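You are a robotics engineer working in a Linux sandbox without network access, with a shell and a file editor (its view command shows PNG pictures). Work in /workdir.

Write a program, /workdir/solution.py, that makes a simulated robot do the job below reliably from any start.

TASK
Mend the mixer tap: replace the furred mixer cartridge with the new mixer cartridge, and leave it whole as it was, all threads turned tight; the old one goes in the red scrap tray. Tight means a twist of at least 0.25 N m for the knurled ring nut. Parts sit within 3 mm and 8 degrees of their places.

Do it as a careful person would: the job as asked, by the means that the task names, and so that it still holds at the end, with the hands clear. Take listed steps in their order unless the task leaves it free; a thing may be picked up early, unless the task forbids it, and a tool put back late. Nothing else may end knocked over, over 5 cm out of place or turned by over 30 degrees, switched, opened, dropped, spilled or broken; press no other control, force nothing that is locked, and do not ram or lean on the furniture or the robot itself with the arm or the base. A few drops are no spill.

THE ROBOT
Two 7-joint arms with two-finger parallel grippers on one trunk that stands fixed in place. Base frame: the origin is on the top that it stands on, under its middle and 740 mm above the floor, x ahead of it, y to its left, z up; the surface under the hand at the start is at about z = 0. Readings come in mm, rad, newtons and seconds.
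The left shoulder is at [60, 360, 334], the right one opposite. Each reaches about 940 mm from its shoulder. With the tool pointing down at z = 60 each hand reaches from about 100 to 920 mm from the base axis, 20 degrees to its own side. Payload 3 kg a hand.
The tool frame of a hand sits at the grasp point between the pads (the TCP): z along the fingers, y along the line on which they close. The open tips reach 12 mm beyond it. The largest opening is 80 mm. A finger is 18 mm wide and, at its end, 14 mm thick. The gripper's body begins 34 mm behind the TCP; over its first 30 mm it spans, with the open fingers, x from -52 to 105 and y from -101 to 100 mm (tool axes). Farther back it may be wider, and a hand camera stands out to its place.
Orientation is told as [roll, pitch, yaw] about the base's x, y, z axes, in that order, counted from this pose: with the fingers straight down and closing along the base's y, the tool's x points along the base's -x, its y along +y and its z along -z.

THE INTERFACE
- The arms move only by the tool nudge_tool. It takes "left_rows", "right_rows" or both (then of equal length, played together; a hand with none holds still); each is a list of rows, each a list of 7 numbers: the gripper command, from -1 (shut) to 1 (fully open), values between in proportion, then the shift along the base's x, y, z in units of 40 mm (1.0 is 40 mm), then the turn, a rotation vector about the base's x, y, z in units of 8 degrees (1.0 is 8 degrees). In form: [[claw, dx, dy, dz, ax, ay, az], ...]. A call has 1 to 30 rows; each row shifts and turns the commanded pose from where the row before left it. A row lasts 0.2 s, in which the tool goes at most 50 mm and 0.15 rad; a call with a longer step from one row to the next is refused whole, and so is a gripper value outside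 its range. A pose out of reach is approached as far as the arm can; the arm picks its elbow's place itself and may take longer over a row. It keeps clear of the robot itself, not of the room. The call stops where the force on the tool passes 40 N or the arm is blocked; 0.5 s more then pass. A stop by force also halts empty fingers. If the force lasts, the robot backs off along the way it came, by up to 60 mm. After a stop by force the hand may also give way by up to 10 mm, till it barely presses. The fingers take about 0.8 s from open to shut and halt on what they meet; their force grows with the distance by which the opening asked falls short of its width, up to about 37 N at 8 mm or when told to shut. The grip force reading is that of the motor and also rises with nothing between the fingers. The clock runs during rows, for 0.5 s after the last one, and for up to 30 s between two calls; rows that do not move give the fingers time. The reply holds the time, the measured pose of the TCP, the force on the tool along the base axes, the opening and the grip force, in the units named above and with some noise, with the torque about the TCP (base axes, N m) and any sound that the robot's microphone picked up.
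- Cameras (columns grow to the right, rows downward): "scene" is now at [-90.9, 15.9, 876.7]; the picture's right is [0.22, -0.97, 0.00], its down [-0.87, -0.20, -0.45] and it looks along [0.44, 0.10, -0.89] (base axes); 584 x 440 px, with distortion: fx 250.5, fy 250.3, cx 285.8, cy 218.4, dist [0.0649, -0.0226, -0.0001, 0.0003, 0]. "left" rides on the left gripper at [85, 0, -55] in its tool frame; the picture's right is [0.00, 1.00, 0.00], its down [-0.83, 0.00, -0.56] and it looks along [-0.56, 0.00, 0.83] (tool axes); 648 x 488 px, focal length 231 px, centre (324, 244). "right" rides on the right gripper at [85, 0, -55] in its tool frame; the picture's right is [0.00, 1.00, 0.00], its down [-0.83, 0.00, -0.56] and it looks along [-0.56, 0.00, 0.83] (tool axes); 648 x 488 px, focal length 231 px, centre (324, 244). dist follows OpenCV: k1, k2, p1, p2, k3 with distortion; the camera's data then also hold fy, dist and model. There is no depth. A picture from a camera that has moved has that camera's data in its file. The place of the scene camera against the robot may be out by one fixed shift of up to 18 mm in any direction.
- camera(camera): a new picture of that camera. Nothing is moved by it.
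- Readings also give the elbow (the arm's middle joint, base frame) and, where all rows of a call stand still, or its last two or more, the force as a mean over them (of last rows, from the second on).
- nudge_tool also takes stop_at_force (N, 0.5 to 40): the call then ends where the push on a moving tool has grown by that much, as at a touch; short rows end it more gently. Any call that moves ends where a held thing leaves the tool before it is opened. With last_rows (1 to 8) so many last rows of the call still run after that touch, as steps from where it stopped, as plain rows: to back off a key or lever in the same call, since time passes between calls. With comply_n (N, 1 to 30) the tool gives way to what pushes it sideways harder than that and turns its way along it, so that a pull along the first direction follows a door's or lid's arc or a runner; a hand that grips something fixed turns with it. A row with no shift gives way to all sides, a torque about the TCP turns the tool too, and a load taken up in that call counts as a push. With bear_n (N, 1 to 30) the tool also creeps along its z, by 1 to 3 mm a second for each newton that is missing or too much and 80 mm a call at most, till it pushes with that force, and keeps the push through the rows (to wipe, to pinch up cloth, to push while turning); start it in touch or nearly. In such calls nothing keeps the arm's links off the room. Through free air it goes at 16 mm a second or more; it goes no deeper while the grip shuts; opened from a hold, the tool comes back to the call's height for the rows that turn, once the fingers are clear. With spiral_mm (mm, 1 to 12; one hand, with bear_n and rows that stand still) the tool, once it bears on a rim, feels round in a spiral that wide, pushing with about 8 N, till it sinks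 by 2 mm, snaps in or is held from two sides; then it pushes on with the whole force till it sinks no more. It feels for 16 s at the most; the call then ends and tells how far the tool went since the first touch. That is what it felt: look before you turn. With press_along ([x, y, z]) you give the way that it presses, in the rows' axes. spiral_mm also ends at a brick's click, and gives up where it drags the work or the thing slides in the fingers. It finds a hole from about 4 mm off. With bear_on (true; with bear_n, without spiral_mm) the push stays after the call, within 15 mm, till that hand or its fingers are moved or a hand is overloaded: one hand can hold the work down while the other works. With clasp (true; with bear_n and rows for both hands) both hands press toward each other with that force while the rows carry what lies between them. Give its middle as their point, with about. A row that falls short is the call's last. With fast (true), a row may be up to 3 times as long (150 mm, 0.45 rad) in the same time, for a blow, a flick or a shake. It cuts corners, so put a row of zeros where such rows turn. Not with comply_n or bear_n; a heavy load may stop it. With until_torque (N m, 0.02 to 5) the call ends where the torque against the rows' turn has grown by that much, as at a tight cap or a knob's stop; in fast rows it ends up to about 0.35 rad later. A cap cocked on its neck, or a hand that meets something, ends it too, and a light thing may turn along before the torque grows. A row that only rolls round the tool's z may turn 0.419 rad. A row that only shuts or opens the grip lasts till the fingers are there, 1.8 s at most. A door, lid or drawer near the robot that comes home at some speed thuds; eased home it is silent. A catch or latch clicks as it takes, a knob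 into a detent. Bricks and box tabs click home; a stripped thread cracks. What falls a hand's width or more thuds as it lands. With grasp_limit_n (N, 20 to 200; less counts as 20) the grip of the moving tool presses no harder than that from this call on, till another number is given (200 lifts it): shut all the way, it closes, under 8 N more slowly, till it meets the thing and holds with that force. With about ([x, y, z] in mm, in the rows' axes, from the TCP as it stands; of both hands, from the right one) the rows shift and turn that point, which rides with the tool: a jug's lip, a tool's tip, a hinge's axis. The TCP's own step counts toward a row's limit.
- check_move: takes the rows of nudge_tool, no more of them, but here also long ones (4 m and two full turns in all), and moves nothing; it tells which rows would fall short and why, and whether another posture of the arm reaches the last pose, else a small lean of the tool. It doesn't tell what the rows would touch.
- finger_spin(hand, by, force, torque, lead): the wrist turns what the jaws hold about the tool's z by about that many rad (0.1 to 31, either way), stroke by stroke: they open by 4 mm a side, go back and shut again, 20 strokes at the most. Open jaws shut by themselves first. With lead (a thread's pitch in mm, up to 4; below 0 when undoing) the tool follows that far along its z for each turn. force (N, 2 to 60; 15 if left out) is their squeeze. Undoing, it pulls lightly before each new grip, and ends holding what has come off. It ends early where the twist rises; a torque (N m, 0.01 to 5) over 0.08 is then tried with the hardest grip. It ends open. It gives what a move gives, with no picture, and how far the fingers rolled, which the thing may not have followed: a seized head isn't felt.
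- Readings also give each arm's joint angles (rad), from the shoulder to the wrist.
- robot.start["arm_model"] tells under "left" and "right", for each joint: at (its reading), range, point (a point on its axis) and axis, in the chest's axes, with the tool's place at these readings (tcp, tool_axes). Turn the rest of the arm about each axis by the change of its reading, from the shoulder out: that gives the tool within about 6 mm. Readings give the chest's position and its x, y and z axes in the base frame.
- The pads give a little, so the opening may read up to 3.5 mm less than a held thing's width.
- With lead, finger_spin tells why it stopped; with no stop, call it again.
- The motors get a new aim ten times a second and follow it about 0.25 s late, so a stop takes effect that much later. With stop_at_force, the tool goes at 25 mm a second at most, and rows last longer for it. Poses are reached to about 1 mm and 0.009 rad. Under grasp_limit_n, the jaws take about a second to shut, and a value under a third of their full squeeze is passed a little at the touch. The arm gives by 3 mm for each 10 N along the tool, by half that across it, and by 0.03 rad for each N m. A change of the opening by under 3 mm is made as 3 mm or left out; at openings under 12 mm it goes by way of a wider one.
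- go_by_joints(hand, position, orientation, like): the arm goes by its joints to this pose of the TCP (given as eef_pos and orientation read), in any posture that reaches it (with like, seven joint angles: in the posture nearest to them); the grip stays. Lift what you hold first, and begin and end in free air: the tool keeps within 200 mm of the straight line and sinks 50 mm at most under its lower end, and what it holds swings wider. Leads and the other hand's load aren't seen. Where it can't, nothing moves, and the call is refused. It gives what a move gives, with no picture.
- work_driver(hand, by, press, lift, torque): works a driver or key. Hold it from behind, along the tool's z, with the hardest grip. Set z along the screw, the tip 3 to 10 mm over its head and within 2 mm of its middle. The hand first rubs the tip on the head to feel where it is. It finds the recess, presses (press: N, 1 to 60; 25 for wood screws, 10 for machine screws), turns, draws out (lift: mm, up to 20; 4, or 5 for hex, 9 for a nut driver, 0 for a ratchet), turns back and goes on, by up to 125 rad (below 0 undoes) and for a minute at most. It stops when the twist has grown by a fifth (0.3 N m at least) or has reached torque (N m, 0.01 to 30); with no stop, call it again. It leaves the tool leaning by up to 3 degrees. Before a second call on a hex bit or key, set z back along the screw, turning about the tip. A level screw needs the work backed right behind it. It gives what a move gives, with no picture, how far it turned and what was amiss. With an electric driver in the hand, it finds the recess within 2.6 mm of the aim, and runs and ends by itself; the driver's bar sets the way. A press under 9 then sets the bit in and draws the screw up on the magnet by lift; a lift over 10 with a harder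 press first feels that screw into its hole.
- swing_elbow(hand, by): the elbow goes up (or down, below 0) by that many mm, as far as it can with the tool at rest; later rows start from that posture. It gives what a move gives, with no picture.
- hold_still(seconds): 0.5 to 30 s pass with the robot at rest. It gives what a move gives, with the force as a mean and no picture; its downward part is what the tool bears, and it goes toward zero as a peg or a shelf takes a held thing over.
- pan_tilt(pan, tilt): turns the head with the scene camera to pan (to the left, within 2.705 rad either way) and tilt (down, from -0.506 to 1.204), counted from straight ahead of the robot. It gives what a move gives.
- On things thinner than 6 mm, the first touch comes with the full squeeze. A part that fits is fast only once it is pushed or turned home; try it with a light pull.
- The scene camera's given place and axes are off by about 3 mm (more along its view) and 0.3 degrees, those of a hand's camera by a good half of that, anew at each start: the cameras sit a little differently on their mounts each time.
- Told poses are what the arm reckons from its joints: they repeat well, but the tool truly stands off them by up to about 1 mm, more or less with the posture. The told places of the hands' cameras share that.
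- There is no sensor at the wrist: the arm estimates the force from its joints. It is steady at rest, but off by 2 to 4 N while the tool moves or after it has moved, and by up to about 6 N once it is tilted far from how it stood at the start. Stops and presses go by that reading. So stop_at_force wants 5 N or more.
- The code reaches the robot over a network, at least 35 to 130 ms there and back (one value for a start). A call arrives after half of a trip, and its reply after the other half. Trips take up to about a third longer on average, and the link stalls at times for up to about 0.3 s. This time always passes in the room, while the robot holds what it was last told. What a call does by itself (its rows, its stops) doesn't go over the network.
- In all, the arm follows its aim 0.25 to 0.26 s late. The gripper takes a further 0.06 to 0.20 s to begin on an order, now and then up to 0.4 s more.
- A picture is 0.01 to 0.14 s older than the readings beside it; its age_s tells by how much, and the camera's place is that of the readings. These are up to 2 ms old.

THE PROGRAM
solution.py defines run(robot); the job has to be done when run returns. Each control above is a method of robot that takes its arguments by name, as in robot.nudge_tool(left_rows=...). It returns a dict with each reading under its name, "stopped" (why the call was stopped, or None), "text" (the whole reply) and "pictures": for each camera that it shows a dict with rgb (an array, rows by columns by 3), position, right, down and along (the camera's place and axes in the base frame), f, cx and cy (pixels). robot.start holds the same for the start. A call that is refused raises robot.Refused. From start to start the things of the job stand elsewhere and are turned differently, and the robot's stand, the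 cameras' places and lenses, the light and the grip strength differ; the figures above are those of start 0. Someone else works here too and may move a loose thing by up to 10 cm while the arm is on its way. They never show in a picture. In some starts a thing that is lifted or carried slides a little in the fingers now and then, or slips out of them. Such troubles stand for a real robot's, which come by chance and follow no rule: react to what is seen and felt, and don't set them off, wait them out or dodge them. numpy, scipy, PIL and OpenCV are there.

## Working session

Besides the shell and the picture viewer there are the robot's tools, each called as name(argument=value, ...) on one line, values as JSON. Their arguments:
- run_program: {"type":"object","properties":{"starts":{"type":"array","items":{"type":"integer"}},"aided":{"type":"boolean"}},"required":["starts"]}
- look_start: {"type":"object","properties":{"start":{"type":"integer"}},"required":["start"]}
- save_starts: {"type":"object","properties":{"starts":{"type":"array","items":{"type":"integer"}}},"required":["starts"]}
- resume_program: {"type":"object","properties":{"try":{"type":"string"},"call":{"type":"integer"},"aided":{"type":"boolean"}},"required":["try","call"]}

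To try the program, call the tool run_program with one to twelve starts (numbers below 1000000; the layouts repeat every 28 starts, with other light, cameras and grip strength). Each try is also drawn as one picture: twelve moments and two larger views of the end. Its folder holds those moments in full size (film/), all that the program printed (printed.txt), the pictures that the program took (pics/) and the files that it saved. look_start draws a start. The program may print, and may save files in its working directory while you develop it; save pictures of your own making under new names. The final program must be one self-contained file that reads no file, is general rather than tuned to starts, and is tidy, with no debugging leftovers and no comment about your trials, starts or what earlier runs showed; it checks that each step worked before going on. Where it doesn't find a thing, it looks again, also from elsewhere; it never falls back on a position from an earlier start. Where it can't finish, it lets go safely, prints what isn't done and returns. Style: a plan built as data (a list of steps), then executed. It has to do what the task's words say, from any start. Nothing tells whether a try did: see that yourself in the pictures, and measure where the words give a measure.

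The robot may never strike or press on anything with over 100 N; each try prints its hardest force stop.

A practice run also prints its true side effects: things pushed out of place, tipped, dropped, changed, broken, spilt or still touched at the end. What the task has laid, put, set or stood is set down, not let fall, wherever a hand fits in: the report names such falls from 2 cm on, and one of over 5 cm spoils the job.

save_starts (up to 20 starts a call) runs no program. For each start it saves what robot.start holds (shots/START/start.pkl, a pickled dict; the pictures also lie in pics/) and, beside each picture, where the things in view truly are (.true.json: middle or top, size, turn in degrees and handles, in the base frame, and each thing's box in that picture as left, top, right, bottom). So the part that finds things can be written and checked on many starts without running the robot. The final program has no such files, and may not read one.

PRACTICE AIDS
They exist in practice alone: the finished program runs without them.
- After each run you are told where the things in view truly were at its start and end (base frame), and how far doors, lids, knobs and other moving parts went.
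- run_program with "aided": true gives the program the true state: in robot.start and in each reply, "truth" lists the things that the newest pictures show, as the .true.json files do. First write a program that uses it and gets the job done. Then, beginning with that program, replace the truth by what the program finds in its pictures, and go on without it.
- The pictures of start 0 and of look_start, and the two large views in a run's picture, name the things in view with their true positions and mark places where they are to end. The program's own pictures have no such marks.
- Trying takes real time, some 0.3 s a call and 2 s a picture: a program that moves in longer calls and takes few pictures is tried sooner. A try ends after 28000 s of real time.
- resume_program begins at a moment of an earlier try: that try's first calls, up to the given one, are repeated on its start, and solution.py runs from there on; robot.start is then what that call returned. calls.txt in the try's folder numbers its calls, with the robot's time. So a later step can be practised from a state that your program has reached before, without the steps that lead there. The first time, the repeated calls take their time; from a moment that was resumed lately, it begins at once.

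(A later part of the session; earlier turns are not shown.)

```bash
cd /workdir && cat src/c_rig.py
```

```text
# --------------------------------------------------------------------------------- motion

ROBOT_MARGIN, ROOM_MARGIN, NARROW_MARGIN, TRAVEL_MARGIN = 4.0, 15.0, 1.0, 20.0
CLUTTER_HEIGHT, UNSEEN_HEIGHT = 45.0, 420.0
SWEEP_STEP = 8 * DEG
SMALL_STEP = (1.5, 1.5, 1.5, DEG, DEG, DEG)  # below this the joints stick and then overshoot


@dataclass
class Stance:
    """A way to come straight down to a thing: the grasp and the postures from there upward."""
    hand: str
    hold: np.ndarray
    rise: float
    line: np.ndarray
    merit: float
    blocks: list  # what has to be kept clear of on that line
    load: np.ndarray
    margin: float


class Rig:
    """The robot's readings and moves, and the places of the things that it has to avoid."""

    def __init__(self, robot):
        self.robot, self.reading = robot, robot.start
        self.opening = {hand: 80.0 for hand in HANDS}
        self.at = {}
        self.astray = {}  # parts that have to be looked for, and where they were last
        self.held = self.holder = self.in_hand = self.held_width = None
        self.aim, self.missed = None, []  # the tool pose last aimed at, and those that failed
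        self.clutter = [block((0, 0, 0), (2000, 2000, UNSEEN_HEIGHT))]  # hands travel above this

    def call(self, control, **arguments):
        """Make a move; tell why it was stopped, if it was."""
        self.reading = getattr(self.robot, control)(**arguments)
        if self.held and self.width(self.holder) < self.held_width - 5:
            name, self.held = self.held, None
            self.astray[name] = self.tool(self.holder) @ self.in_hand
            raise Failure(f'the {name} has left the fingers')
        return self.reading['stopped']

    def tool(self, hand):
        result = pose(*self.reading[hand + '_eef_pos'])
        turn = Rotation.from_euler('xyz', self.reading[hand + '_orientation'])
        result[:3, :3] = turn.as_matrix() @ ZERO_ORIENTATION
        return result

    def joints(self, hand):
        return np.array(self.reading[hand + '_joint angles'], float)

    def force(self, hand):
        return np.array(self.reading[hand + '_contact_force'], float)

    def twist(self, hand):
        return self.reading[hand + '_moment'][2]

    def width(self, hand):
        return self.reading[hand + '_grip_width']

    def rows(self, hand, step, pace):
        step = np.r_[step, np.zeros(6 - len(step))]
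        count = max(np.linalg.norm(step[:3]) / pace, np.linalg.norm(step[3:]) / 0.14)
        count = int(count) + 1
        row = np.r_[self.opening[hand] / 40 - 1, step[:3] / 40, step[3:] / (8 * DEG)]
        row[1:] /= count
        return [row.tolist()] * count

    def step(self, hand, step, pace=20.0, **options):
        """Shift and turn the tool's aim, by `pace` mm a row at most."""
        rows = self.rows(hand, step, pace)
        for first in range(0, len(rows), 30):
            stopped = self.call('nudge_tool', **{hand + '_rows': rows[first:first + 30]}, **options)
            if stopped:
                return stopped
        return None

    def push_on(self, hand, step, pace=20.0):
        """Make a step that nothing should stop."""
        if self.step(hand, step, pace):
            raise Failure(f'the {hand} arm was stopped: {self.reading["stopped"]}')

    def move(self, hand, target, within=2.0):
        """Go straight to a pose in free air, correcting what the arm falls short."""
        for _ in range(4):
            error = difference(self.tool(hand), target)
            if np.linalg.norm(error * (1, 1, 0.5, 60, 60, 20)) < within:
                return
            self.push_on(hand, error * np.where(np.abs(error) < SMALL_STEP, 0.6, 1))
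        if np.linalg.norm(difference(self.tool(hand), target)[:3]) > within + 3:
            raise Failure(f'the {hand} hand does not get where it should')

    def feel(self, hand, height, force=7.0):
        """Go straight up or down to a height, or till a touch; tell how far short the tool is."""
        for _ in range(4):
            before = self.tool(hand)[2, 3]
            stopped = self.step(hand, (0, 0, height - before), 4, stop_at_force=force)
            if not stopped or abs(self.tool(hand)[2, 3] - before) < 0.7:
                break
        return abs(height - self.tool(hand)[2, 3])

    def grip(self, hand, opening):
        self.opening[hand] = float(np.clip(opening, 0, 80))
        if self.step(hand, np.zeros(3)):
            self.step(hand, np.zeros(3))

    def blocks(self, ignore=()):
        return ROOM + [item for name, place in self.at.items() if name not in ignore
                       for item in placed(place, THINGS[name].blocks)]

    def load(self, hand, opening=None):
        """Balls that cover the fingers and what they hold, in the tool's frame."""
        half = (self.width(hand) if opening is None else opening) / 2
        balls = [(0, side * (half + out), z, radius) for side in (1, -1)
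                 for out, z, radius in ((7, 1, 10), (22, -20, 16))]
        if self.held and hand == self.holder:
            cover = np.array(THINGS[self.held].balls)
            balls += list(np.c_[carry(self.in_hand, cover[:, :3]), cover[:, 3]])
        return np.array(balls, float)

    @staticmethod
    def slack(hand, joints, blocks, load, other_joints=None, margin=ROOM_MARGIN):
        """How much more room than they need the postures have; the load needs no margin."""
        centres, radii = arm_balls(hand, joints, load)
        links = len(radii) - len(load)
        height = (centres[..., 2] - radii)[:, SHOULDER_BALLS:links].min(1)
        room = block_gap(blocks, centres, radii + margin * (np.arange(len(radii)) < links))
        own = robot_gap(hand, centres, radii, other_joints) - ROBOT_MARGIN
        return np.min([own, room, height - 8], 0)

    def best_rest(self, hand, line):
        """The rest posture of the other arm that leaves this arm most room, and that room."""
        idle = self.joints(OTHER[hand])
        choices = np.vstack([idle, REST_POSTURES])
        centres, radii = arm_balls(hand, line)
        gaps = ball_gap(centres.reshape(1, -1, 3), np.tile(radii, len(line)),
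                        *arm_balls(OTHER[hand], choices)) - ARM_BERTH - ROBOT_MARGIN
        effort = np.abs(choices - idle).max(1)
        best = np.argmax(np.minimum(gaps, 45) - 5 * effort - 8 * (effort > 0))
        return choices[best], gaps[best]

    def stances(self, place, options, rise, ignore=(), opening=80.0, keep=5, margin=ROOM_MARGIN):
        """Stances at a place, best first, from options (hand, grasp, bonus)."""
        def merit(hand, joints, slack):
            effort = 2 * np.abs(joints - self.joints(hand)).max(1) + awkwardness(joints)
            return np.minimum(slack, 35) + 2 * np.minimum(slack - 16, 0) - effort

        blocks, ranked, found = self.blocks(ignore), [], []
        loads = {hand: self.load(hand, opening) for hand in HANDS}
        for hand, hold, bonus in options:
            joints = postures(hand, place @ hold)
            if not len(joints):
                continue
            bonus -= 40 * sum(alike(missed, place @ hold) for missed in self.missed)
            joints = joints[np.argsort(awkwardness(joints))[:120:3]]
            slack = self.slack(hand, joints, blocks, loads[hand], None, margin)
            merits, unused = merit(hand, joints, slack) + bonus, slack > 0
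            for k in np.argsort(-merits):
                if unused[k]:
                    ranked.append((merits[k], bonus, hand, hold, joints[k]))
                    unused &= np.abs(joints - joints[k]).max(1) > 0.7
        ranked.sort(key=lambda item: -item[0])
        for best, bonus, hand, hold, joints in ranked[:12 * keep]:
            if sum(stance.merit > best - 3 for stance in found) >= keep:
                break
            line = follow(hand, joints, (0, 0, rise, 0, 0, 0), 4)
            if (alike(tool_pose(hand, line[-1]), raised(place @ hold, rise), 1)
                    and joint_room(line).min() > 0.08):
                slack = np.minimum(self.slack(hand, line, blocks, loads[hand], None, margin),
                                   self.best_rest(hand, line)[1])
                if slack.min() > 0:
                    worth = merit(hand, line, slack).min() + bonus
                    found.append(Stance(hand, hold, rise, line, worth, blocks, loads[hand], margin))
        return sorted(found, key=lambda stance: -stance.merit)[:keep]

    def sweep(self, hand, joints, limit, ignore=(), other_joints=None):
        """How far the hand can turn about the upright each way, and the postures on the way."""
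        blocks, ends, passed = self.blocks(ignore), [], [joints[None]]
        for sign in (-1, 1):
            count = int(limit / SWEEP_STEP + 0.01)
            way = follow(hand, joints, (0, 0, 0, 0, 0, sign * count * SWEEP_STEP), count)[1:]
            free = ((self.slack(hand, way, blocks, self.load(hand), other_joints) > 0)
                    & (joint_room(way) > 0.12))
            count = np.cumprod(free).sum()
            ends.append(sign * count * SWEEP_STEP)
            passed.append(way[:count])
        return ends, np.concatenate(passed)

    def leeway(self, hand, goal):
        """A function that tells what room postures have to spare on the way to a goal.

        Near both ends it asks for no more room than these have.
        """
        start, idle = self.joints(hand), self.joints(OTHER[hand])
        blocks, load = self.blocks(), self.load(hand) + (0, 0, 0, 8)

        def spare(joints):
            centres, radii = arm_balls(hand, joints, load)
            above = block_gap(self.clutter, centres[:, INNER_BALLS:], radii[INNER_BALLS:])
            slack = self.slack(hand, joints, blocks, load, idle)
            return np.c_[slack, above - ROOM_MARGIN] - TRAVEL_MARGIN

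        ends = np.array([start, goal])
        lack, wrists = np.maximum(0, 4 - spare(ends)), link_frames(hand, ends)[1][:, 5:]

        def eased(joints):
            away = np.linalg.norm(link_frames(hand, joints)[1][:, None, 5:] - wrists, axis=-1)
            nearness = ramp(-away.max(-1, keepdims=True), -260, -100)
            return (spare(joints) + (lack * nearness).max(1)).min(1)

        return eased

    def leads_down(self, stance, joints):
        """Whether the tool can go down from a posture at the top of a stance."""
        hand, idle = stance.hand, self.joints(OTHER[stance.hand])
        line = follow(hand, joints, (0, 0, -stance.rise, 0, 0, 0), 4)
        slack = self.slack(hand, line, stance.blocks, stance.load, idle, stance.margin)
        return slack.min() > 0 and awkwardness(line).max() < awkwardness(stance.line).max() + 22

    def straight_way(self, stance):
        """A level and a sloping step that carry the tool to the top of a stance, or none."""
        hand, goal = stance.hand, stance.line[-1]
        leeway, direct = self.leeway(hand, goal), difference(self.tool(hand), tool_pose(hand, goal))
        angle = np.linalg.norm(direct[3:])
        other_way = np.r_[direct[:3], direct[3:] * (1 - 2 * np.pi / max(angle, 1.0))]
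        for share, whole in product((0, 0.5, 1), (direct, other_way)[:1 + (angle > 1)]):
            level = share * whole * (1, 1, 0, 1, 1, 1)
            legs = [leg for leg in (level, whole - level)[::-1 if whole[2] > 0 else 1] if leg.any()]
            way = self.joints(hand)[None]
            for leg in legs:
                parts = len(self.rows(hand, leg, 25))
                way = np.vstack([way, follow(hand, way[-1], leg, parts)[1:]])
            if (np.abs(np.diff(way, axis=0)).max(initial=0) < 0.4 and joint_room(way).min() > 0.08
                    and leeway(way).min() > 0 and self.leads_down(stance, way[-1])):
                return legs
        return []

    def glide(self, hand, start, end):
        """Go by the joints between two postures, in pieces along which the tool runs straight.

        Tells whether the arm has kept to the postures asked for.
        """
        line = np.linspace(start, end, 11)
        way = link_frames(hand, line)[1][:, -1]
        if (np.linalg.norm(way - np.linspace(way[0], way[-1], 11), axis=1).max() > 110
                or way[:, 2].min() < min(way[0, 2], way[-1, 2]) - 30):
            middle = line[3 + np.minimum(np.abs(line[3:8, 1]), 0.15).argmax()]
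            return self.glide(hand, start, middle) and self.glide(hand, middle, end)
        target = tool_pose(hand, end)
        angles = Rotation.from_matrix(target[:3, :3] @ ZERO_ORIENTATION).as_euler('xyz')
        if self.call('go_by_joints', hand=hand, position=target[:3, 3].tolist(),
                     orientation=angles.tolist(), like=end.tolist()):
            raise Failure(f'the {hand} arm was stopped on its way: {self.reading["stopped"]}')
        return np.abs(self.joints(hand) - end).max() < 0.3

    def travel(self, hand, goal):
        """Bring an arm to a posture round all obstacles; tell whether there was a way."""
        banned = []
        for _ in range(8):
            off = np.diff(link_frames(hand, [self.joints(hand), goal])[1], axis=0)
            if np.abs(off).max() < 25 and abs(self.joints(hand)[6] - goal[6]) < 0.3:
                return True
            route = find_path(hand, self.joints(hand), goal, self.leeway(hand, goal), banned)
            if route is None:
                return False
            for leg in zip(route, route[1:]):
                try:
                    if not self.glide(hand, *leg):
                        break
                except self.robot.Refused:
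                    banned.append(leg)
                    break
        return False

    def rest(self, hand):
        return self.travel(hand, rest_posture(110 * DEG))

    def make_way(self, hand, line):
        """Move the other arm out of the way of this arm's postures, if it is in it."""
        other = OTHER[hand]
        rest = self.best_rest(hand, line)[0]
        return self.travel(other, rest) or self.rest(hand) and self.travel(other, rest)

    def reach(self, stance):
        """Bring an arm to the top of a stance, gently if it is laden; tell whether it got there."""
        hand, goal = stance.hand, stance.line[-1]
        legs = self.straight_way(stance) if self.held and hand == self.holder else []
        for leg in legs:
            self.push_on(hand, leg)
        if (legs and alike(self.tool(hand), tool_pose(hand, goal))
                and self.leads_down(stance, self.joints(hand))):
            return True
        return self.travel(hand, goal) or self.rest(OTHER[hand]) and self.travel(hand, goal)

    def allows(self, hand, step):
        """Whether the robot would make a step in full."""
        rows = self.rows(hand, step, 40)
        return 'short' not in self.robot.check_move(**{hand + '_rows': rows})['text']

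    def get_to(self, stance, place):
        """Go to the top of a stance; tell whether the tool is there and can go down."""
        hand, self.aim = stance.hand, place @ stance.hold
        if self.make_way(hand, stance.line) and self.reach(stance):
            self.move(hand, raised(self.aim, stance.rise))
            if self.allows(hand, (0, 0, -stance.rise)):
                return True
        self.missed.append(self.aim)
        return False

    def approach(self, stances, place):
        """Go to the top of the first stance that can be reached, and return it."""
        for stance in stances:
            if self.get_to(stance, place):
                return stance
        raise Failure('no arm can get there')
```

```bash
cd /workdir && cat src/f_rescue.py src/g_job.py
```

```text
# --------------------------------------------------------------------------------- mishaps

MEETING = pose(450, 0, 480)  # where a part goes from one hand to the other
SURE_MATCH, LEAST_MATCH = 1.28, 1.08
TILTS = [twisted((0, 0, 0, *angle * unit(k * 30 * DEG)))
         for angle in (0.3, 0.6, 0.85) for k in range(12)]


def best_of(fits):
    return max(fits, key=lambda fit: fit[1])


def rests(name):
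    """The ways in which a part can lie on the table; each is a list of poses, turned all round."""
    part = THINGS[name]
    for roll, pitch in ((0, 0), *part.lies):
        place = grounded(name, pose(pitch=pitch * DEG) @ twisted((0, 0, 0, roll * DEG, 0, 0)))
        count = 24 if name == 'lever' or abs(roll) == 90 else 6 if part.period else 1
        yield [pose(heading=k * 15 * DEG) @ place for k in range(count)]


def fallen_grasps(name, place):
    """The ways to take a part as it lies, as options for a stance."""
    part, flip, lever = THINGS[name], overturned(name), name == 'lever'
    if place[2, 2] > 0.7:
        return grasps(name, (*LEANS, 60, -60))
    if place[2, 2] < -0.7:
        height, sides = part.grip_height, part.sides
        if lever:
            height, sides = 25, [middle + k * 20 for middle in (90, 270) for k in range(-3, 4)]
        holds = [(flip @ grasp(height, side * DEG, lean * DEG),
                  -abs(lean) - 20 * abs(np.cos(side * DEG))) for side in sides for lean in LEANS]
    else:
        # On its side it is taken across its waist, the hand leaning to the end that will be on top.
        end = flip if lever else np.eye(4)
        leans, rolls = ((70, 80), (0,)) if lever else ((40, 55, 70, 80, 90), (0, -20, 20))
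        waist, up = carry(end, np.array([0, 0, part.waist[0]]))[2], (place @ end)[2]
        side = np.arctan2(-up[1], -up[0])
        holds = [(end @ grasp(waist, side + roll * DEG, -lean * DEG) @ pose(z=-5, heading=turn),
                  -abs(lean - 70) - 2 * abs(roll) - 25 * turn)
                 for lean, roll, turn in product(leans, rolls, (0, np.pi))]
    return [(hand, hold, bonus) for hand in HANDS for hold, bonus in holds]


class Rescuer(Fitter):
    """Finding what has been moved or has fallen, and standing it up again."""

    def get_clear(self):
        """Open empty fingers, and draw low hands straight up."""
        for hand in HANDS:
            if not self.opening[hand] and not (self.held and hand == self.holder):
                self.grip(hand, self.width(hand) + 24)
            tool = self.tool(hand)
            over_tap = 'tap' in self.at and apart(tool, self.at['tap']) < 130
            self.rise(hand, HOVER if over_tap else RISE + 20)

    def lower_and_open(self):
        """Put the held part down on whatever is below it."""
        self.feel(self.holder, 0)
        self.let_go(self.tool(self.holder) @ self.in_hand)

    def in_tray(self, name):
        middle = carry(np.linalg.inv(self.at['scrap tray']) @ self.at[name], np.array([0, 0, 30]))
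        return np.abs(middle[:2]).max() < 55 and middle[2] < 45

    def hand_over(self, holds):
        """Pass the held part to the other hand, which takes its far end with crossed fingers."""
        name, giver, taker = self.held, self.holder, OTHER[self.holder]
        hold = min(holds, key=lambda hold: abs((self.in_hand @ hold)[1, 1]))
        level, plans = MEETING @ twisted((0, 0, 0, -MIRROR[giver] * np.pi / 2, 0, 0)), []
        for roll in np.arange(15, 360, 30) * DEG:
            give = level @ pose(heading=roll)
            both = postures(giver, give), postures(taker, give @ self.in_hand @ hold @ pose(z=-150))
            if all(map(len, both)):
                plans.append([joints[awkwardness(joints).argmin()] for joints in both])
        ours, theirs = min(plans, key=lambda plan: awkwardness(np.array(plan)).sum())
        self.grip(taker, open_width(name))
        if not (self.rest(taker) and self.travel(giver, ours) and self.travel(taker, theirs)):
            raise Failure('the hands cannot meet')
        self.move(taker, self.tool(giver) @ self.in_hand @ hold @ pose(z=-70))
        self.sight_held(self.look(taker))
        place = self.tool(giver) @ self.in_hand
        try:
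            self.move(taker, place @ hold @ pose(z=-40), 1)
            self.step(taker, difference(self.tool(taker), place @ hold), 4, stop_at_force=9)
            if not alike(self.tool(taker), place @ hold, 4):
                raise Failure(f'the other hand does not get round the {name}')
            self.shut_on(taker, name)
            self.hold(taker, name, place)
        finally:
            empty = OTHER[self.holder]
            self.grip(empty, open_width(name))
            self.push_on(empty, -150 * self.tool(empty)[:3, 2])
        self.rest(empty)

    def best_match(self, name, views, guesses, extent):
        """The pose near one of the guesses that fits the pictures best, and how well it does."""
        part, fits = THINGS[name], [(guesses[0], 0.0)]
        blocks, centres = self.blocks() if extent else [], np.array(part.balls)[None, :, :3]
        found = [search(views, part, guess, extent, 0, True) for guess in guesses]
        free = [guess for guess, _ in sorted(found, key=lambda fit: -fit[1])
                if block_gap(blocks, carry(guess, centres), np.full(len(part.balls), 2)) > 0]
        for guess in free[:5]:
            place, _, quality = fit_edges(views, part.edges, guess, (4, 4, 4, 0.08, 0.08, 0.15),
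                                          (6, 4, 2, 1.5))
            if quality:
                outlines = [view.outline(part.edges, place)[0] for view in views]
                looks = [likeness(view, part, place, np.zeros((1, 3)), 1, outline)
                         for view, outline in zip(views, outlines)]
                fits.append((place, quality + np.mean(looks)))
        return best_of(fits)

    def match(self, name, views, near, extent):
        """Try every way in which a part may lie round a place: flat, leaning, or on the tap."""
        part, tap, fits = THINGS[name], self.at['tap'], []
        for turns in rests(name):
            guesses = [pose(*near[:2, 3], z) @ rest for rest in turns for z in (2, 14)]
            fits.append(self.best_match(name, views, guesses, extent))
        if best_of(fits)[1] < SURE_MATCH:
            for flat, _ in fits[:4]:
                guesses = [pose(*near[:2, 3], 4) @ grounded(name, tilt @ flat) for tilt in TILTS]
                fits.append(self.best_match(name, views, guesses, extent))
        if apart(near, tap) < 60:
            guesses = [pose(*tap[:2, 3], z, heading_of(self.astray[name]))
                       for z in np.arange(part.seat, part.mouth + 5, 4)]
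            fits.append(self.best_match(name, views, guesses, 0))
        return best_of(fits)

    def examine(self, name, near, extent):
        """Look for a part round a place from three sides; return its pose and how well it fits."""
        views = []
        for _ in range(3):
            eyes = [view.frame[:3, 3] - near[:3, 3] for view in views]
            with suppress(Failure):
                views.append(self.view_from(near, lambda eye: 1 + min(
                    [np.linalg.norm(eye - other) for other in eyes] + [200]) / 3))
        return self.match(name, views, near, extent) if len(views) > 1 else (near, 0.0)

    def suspects(self, lost):
        """Where a part may lie: where it was lost, where the head sees a change or cannot see."""
        yield pose(*lost[:2, 3], 70 * (apart(lost, self.at['tap']) < 60))
        view, points = self.overview(), CELLS[self.table_top > 0] + (0, 0, 12)
        change = np.abs(cv2.GaussianBlur(view.light - self.first_view.light, (0, 0), 1.2)).max(-1)
        change = view.sample(change, view.project(points))
        covers = self.blocks(('scrap tray', 'tap'))[len(ROOM):] + placed(
            self.at['tap'], [column(28, 165), block((70, 0, 110), (50, 17, 60))])
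        open_to_view = view.in_sight(points, view.arms + covers + TRUNK[:1])
        worth = np.where(open_to_view, 2 * ramp(change, 0.1, 0.35), 0.8)
        worth -= np.linalg.norm(points[:, :2] - lost[:2, 3], axis=1) / 400
        worth[block_gap(self.blocks() + TRUNK, points[:, None] + (0, 0, 8), np.zeros(1)) < 5] = 0
        while worth.max() > 0:
            point = points[worth.argmax()]
            worth[np.linalg.norm(points - point, axis=1) < 60] = 0
            yield pose(*point[:2])

    def locate(self, name):
        """Find a part that has gone astray."""
        self.at.pop(name, None)
        self.mounted = [other for other in self.mounted if other != name]
        best = None, LEAST_MATCH
        for near in islice(self.suspects(self.astray[name]), 10):
            fit = self.examine(name, near, 50)
            if LEAST_MATCH - 0.1 < fit[1] < SURE_MATCH:
                nearer = pose(*middle_of(name, fit[0])[:2], 70 * on_tap(fit[0]))
                fit = self.examine(name, nearer, 25)
            best = best_of([best, fit])
            if best[1] > SURE_MATCH:
                break
        if best[0] is None:
            raise Failure(f'the {name} is not to be found')
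        place = best[0] @ overturned(name) if name == 'ring' and best[0][2, 2] < 0 else best[0]
        self.at[name] = self.astray[name] = place
        self.mounted += [name] * on_tap(place)
        self.lug_seen &= name != 'new cartridge' or name in self.mounted

    def stand_up(self, name):
        self.pick_up(name, fallen_grasps(name, self.at[name]))
        if self.in_hand[2, 2] > 0.7:
            self.hand_over([hold for _, hold, _ in grasps(name, LEANS[:1])])
        self.park()

    def recover(self, name):
        """Find a thing again; a fallen part is stood on the table."""
        if not isinstance(THINGS[name], Part):
            if not any(self.spot(name, view) for view in chain([self.overview()], self.lookouts())):
                raise Failure(f'the {name} is not to be found')
            del self.astray[name]
        for _ in range(4):
            if name in self.astray:
                self.locate(name)
                place = self.at[name]
                if name in self.mounted:
                    del self.astray[name]
                elif stands(place) and place[2, 3] < TRAY_FLOOR + 2.5:
                    height = TRAY_FLOOR * (place[2, 3] > TRAY_FLOOR / 2)
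                    self.at[name] = pose(*place[:2, 3], height, heading_of(place))
                    del self.astray[name]
                else:
                    self.stand_up(name)
        if name in self.astray:
            raise Failure(f'the {name} does not come to stand')


# ----------------------------------------------------------------------------------- steps

TRAY_SPOTS = [(pose(x, y, TRAY_FLOOR, heading), -abs(x)) for heading in np.arange(8) * np.pi / 4
              for x, y in ((0, 0), (22, 22), (22, -22), (-22, 22), (-22, -22))]
PITCH, THREAD_LENGTH = 1.5, 4.8
TURNING_HEIGHT = 122.0  # the fingers have the nut and the palm is clear of the stem
TIGHT = 0.42  # N m
ATTEMPTS = 8


class Job(Rescuer):
    """The steps of the plan. Each starts from what is already done, so it can be tried again."""

    def survey(self):
        if not self.at:
            up = self.rows('left', (0, 0, 200), 25)
            self.call('nudge_tool', left_rows=up, right_rows=up)
        view = self.overview()
        self.map_table(view)
        missing = [name for name in ('tap', 'scrap tray', 'new cartridge', 'leaflet')
                   if not self.spot(name, view)]
        self.first_view, self.first_places = view, dict(self.at)
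        for view in self.lookouts() if missing else ():
            missing = [name for name in missing if not self.spot(name, view)]
            if not missing:
                break
        if set(missing) - {'leaflet'}:
            raise Failure(f'not to be seen: {", ".join(missing)}')
        self.spares_tray = self.at['new cartridge']
        self.mounted = list(STACK)
        self.at.update({name: self.at['tap'] @ pose(z=THINGS[name].seat) for name in STACK})

    def measure_tap(self):
        """Choose the hand for the tap, and gauge its camera on the tap's plate."""
        lever = THINGS['lever']
        stance, _ = self.hover('tap', lambda: self.at['tap'], lambda: self.tap_stances(
            self.at['tap'], [(hand, grasp(TURNING_HEIGHT, side * DEG), 0)
                             for hand in HANDS for side in range(0, 360, 20)]))
        hand = stance.hand
        views = self.look_round(hand)
        self.move(hand, raised(self.tool(hand), 70))
        views += self.look_round(hand)
        plate, correction, quality = fit_edges(
            views, THINGS['tap'].edges, self.at['tap'], (5, 5, 0, 0, 0, 0.1), (7, 4, 2, 1.5),
            'green', MOUNT_PLAY)
        places = quarter_turns(plate)  # the lever tells which of these is right
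        fits = [fit_edges(views, lever.edges, raised(place, lever.seat),
                          (2, 2, 2, 0.04, 0.04, 0.1))[2] for place in places]
        if quality < LEAST_FIT or max(fits) < LEAST_FIT:
            raise Failure('the tap could not be measured')
        self.put_at('tap', places[np.argmax(fits)])
        self.hand, self.mounts[hand] = hand, self.mounts[hand] @ correction
        self.gauge_head()

    def lay_aside(self, name):
        if name in self.mounted:
            self.unscrew() if name == 'nut' else self.pick_up(name, grasps(name, LEANS[:1]))
        if self.held:
            self.park()

    def scrap(self, name):
        tray = 'scrap tray'
        if self.held or not self.in_tray(name):
            self.fetch(name, self.at[tray], TRAY_SPOTS)
            stance, _ = self.hover(tray, lambda: self.at[tray], lambda: self.part_stances(
                name, self.at[tray], self.carried_to(TRAY_SPOTS)))
            self.set_down(self.at[tray] @ stance.hold @ self.in_hand)
            self.sight(name, [self.look(stance.hand)], 20)
        if not self.in_tray(name):
            raise Failure(f'the {name} is not in the tray')

    def install(self, name):
        home = THINGS[name].seat + THREAD_LENGTH * (name == 'nut')
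        if name == 'new cartridge' and not self.held:
            self.find_lug()
        self.fetch(name, self.seat(name), symmetries(name))
        self.put_on(name, home)
        self.let_go(raised(self.seat(name), home - THINGS[name].seat))
        if not self.sits(name, home):
            raise Failure(f'the {name} does not sit in its place')

    def strokes(self, direction):
        """Grip the nut for one stroke after the other, and yield how long each may be."""
        hand, nut, ignore = self.hand, THINGS['nut'], ('tap', *self.mounted)
        options = [(hand, grasp(TURNING_HEIGHT, side * DEG), 0) for side in range(0, 360, 15)]

        def stances():
            found = self.tap_stances(self.at['tap'], options)
            for stance in found:
                ends, passed = self.sweep(hand, stance.line[0], 64 * DEG, ignore)
                stance.merit += (ends[1] - ends[0]) / DEG
                stance.line = np.vstack([passed, stance.line])
            return sorted(found, key=lambda stance: -stance.merit)

        stance, _ = self.hover('tap', lambda: self.at['tap'], stances)
        self.opening[hand] = nut.width + 18
        self.line_up(hand, 'tap', lambda: self.at['tap'] @ stance.hold, 22)
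        if self.feel(hand, TURNING_HEIGHT, 9) > 2.5:
            raise Failure('the fingers do not get down beside the nut')
        ends = self.sweep(hand, self.joints(hand), 64 * DEG, ignore, self.joints(OTHER[hand]))[0]
        if ends[1] - ends[0] < 30 * DEG:
            raise Failure('there is no room to turn the nut')
        for _ in range(4):
            self.move(hand, self.at['tap'] @ pose(heading=ends[direction < 0]) @ stance.hold, 0.5)
            self.shut_on(hand, 'nut')
            yield ends[1] - ends[0]
            self.grip(hand, nut.width + 18)
        self.move(hand, self.at['tap'] @ stance.hold)
        self.rise(hand, HOVER)

    def turn_nut(self, angle, **options):
        return self.step(self.hand, (0, 0, PITCH * angle / (2 * np.pi), 0, 0, angle), **options)

    def unscrew(self):
        hand, total = self.hand, 0.0
        while total < 12 * np.pi:
            for stroke in self.strokes(1):
                if self.turn_nut(stroke):
                    raise Failure('the nut does not turn')
                total += stroke
                height = min(self.at['nut'][2, 3] + PITCH * stroke / (2 * np.pi),
                             THINGS['nut'].seat + THREAD_LENGTH)
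                self.at['nut'] = self.at['tap'] @ pose(z=height)
                if height > THINGS['nut'].seat + THREAD_LENGTH - 1:
                    in_hand = np.linalg.inv(self.tool(hand)) @ self.at['nut']
                    if self.feel(hand, self.tool(hand)[2, 3] + 10, 8) < 3:
                        self.hold(hand, 'nut', self.tool(hand) @ in_hand)
                        self.step(hand, (0, 0, 35), 4)
                        return self.rise(hand, HOVER)
        raise Failure('the nut does not come off')

    def tighten(self):
        if 'nut' not in self.mounted:
            self.install('nut')
        hand, total = self.hand, 0.0
        while total < 10 * np.pi:
            for stroke in self.strokes(-1):
                self.call('hold_still', seconds=0.5)
                slack, start = self.twist(hand), self.tool(hand)
                if self.turn_nut(16 * DEG - stroke, until_torque=0.3):
                    for _ in range(13):
                        if self.twist(hand) - slack > TIGHT:
                            break
                        self.turn_nut(-1.2 * DEG)
                    loaded = self.twist(hand)
                    self.grip(hand, THINGS['nut'].width + 18)
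                    if loaded - self.twist(hand) > TIGHT - 0.08:
                        self.at['nut'] = self.seat('nut')
                        return self.check_thread()
                total -= difference(start, self.tool(hand))[5]
        raise Failure('the nut does not get tight')

    def check_thread(self):
        """A nut that is tight above its seat has gone on askew: it comes off for a new start."""
        if not self.sits('nut', THINGS['nut'].seat):
            self.unscrew()
            raise Failure('the nut got tight before it was down')

    def withdraw(self):
        for hand in HANDS:
            self.rest(hand)

    def attempt(self, words, action, *arguments):
        """Do a step, putting right what goes wrong and trying again; tell whether it is done."""
        self.missed = []
        for count in range(ATTEMPTS):
            try:
                if count:
                    self.get_clear()
                    if self.held and (self.astray or count % 2 == 0):
                        self.lug_seen &= self.held != 'new cartridge'
                        self.park()
                    for name in list(self.astray):
                        self.recover(name)
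                action(self, *arguments)
                return True
            except (Failure, self.robot.Refused) as trouble:
                print(f'Trying to {words}: {trouble}.')
                self.missed += [self.aim] * (self.aim is not None)
        return False

    def give_up(self):
        """Put down what is held, and take the hands away."""
        put_down = self.park, self.lower_and_open
        for action in (self.get_clear, *put_down, self.get_clear, self.withdraw):
            try:
                if self.held or action not in put_down:
                    action()
            except (Failure, self.robot.Refused) as trouble:
                print(f'While letting go: {trouble}.')


PLAN = [
    ('find the things on the table', Job.survey),
    ('measure the tap', Job.measure_tap),
    ('take the lever off', Job.lay_aside, 'lever'),
    ('take the stop ring off', Job.lay_aside, 'ring'),
    ('take the shroud off', Job.lay_aside, 'shroud'),
    ('unscrew the ring nut', Job.lay_aside, 'nut'),
    ('put the furred cartridge in the scrap tray', Job.scrap, 'old cartridge'),
    ('find the lug of the new cartridge', Job.find_lug),
    ('put the new cartridge in', Job.install, 'new cartridge'),
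    ('put the ring nut on', Job.install, 'nut'),
    ('tighten the ring nut', Job.tighten),
    ('put the shroud on', Job.install, 'shroud'),
    ('put the stop ring on', Job.install, 'ring'),
    ('put the lever on', Job.install, 'lever'),
    ('take the hands away', Job.withdraw),
]


def run(robot):
    job, steps = Job(robot), list(PLAN)
    try:
        while steps and job.attempt(*steps[0]):
            del steps[0]
    finally:
        if steps:
            job.give_up()
            print('Not done:', '; '.join(step[0] for step in steps))
    if not steps:
        print('The tap is mended.')
```

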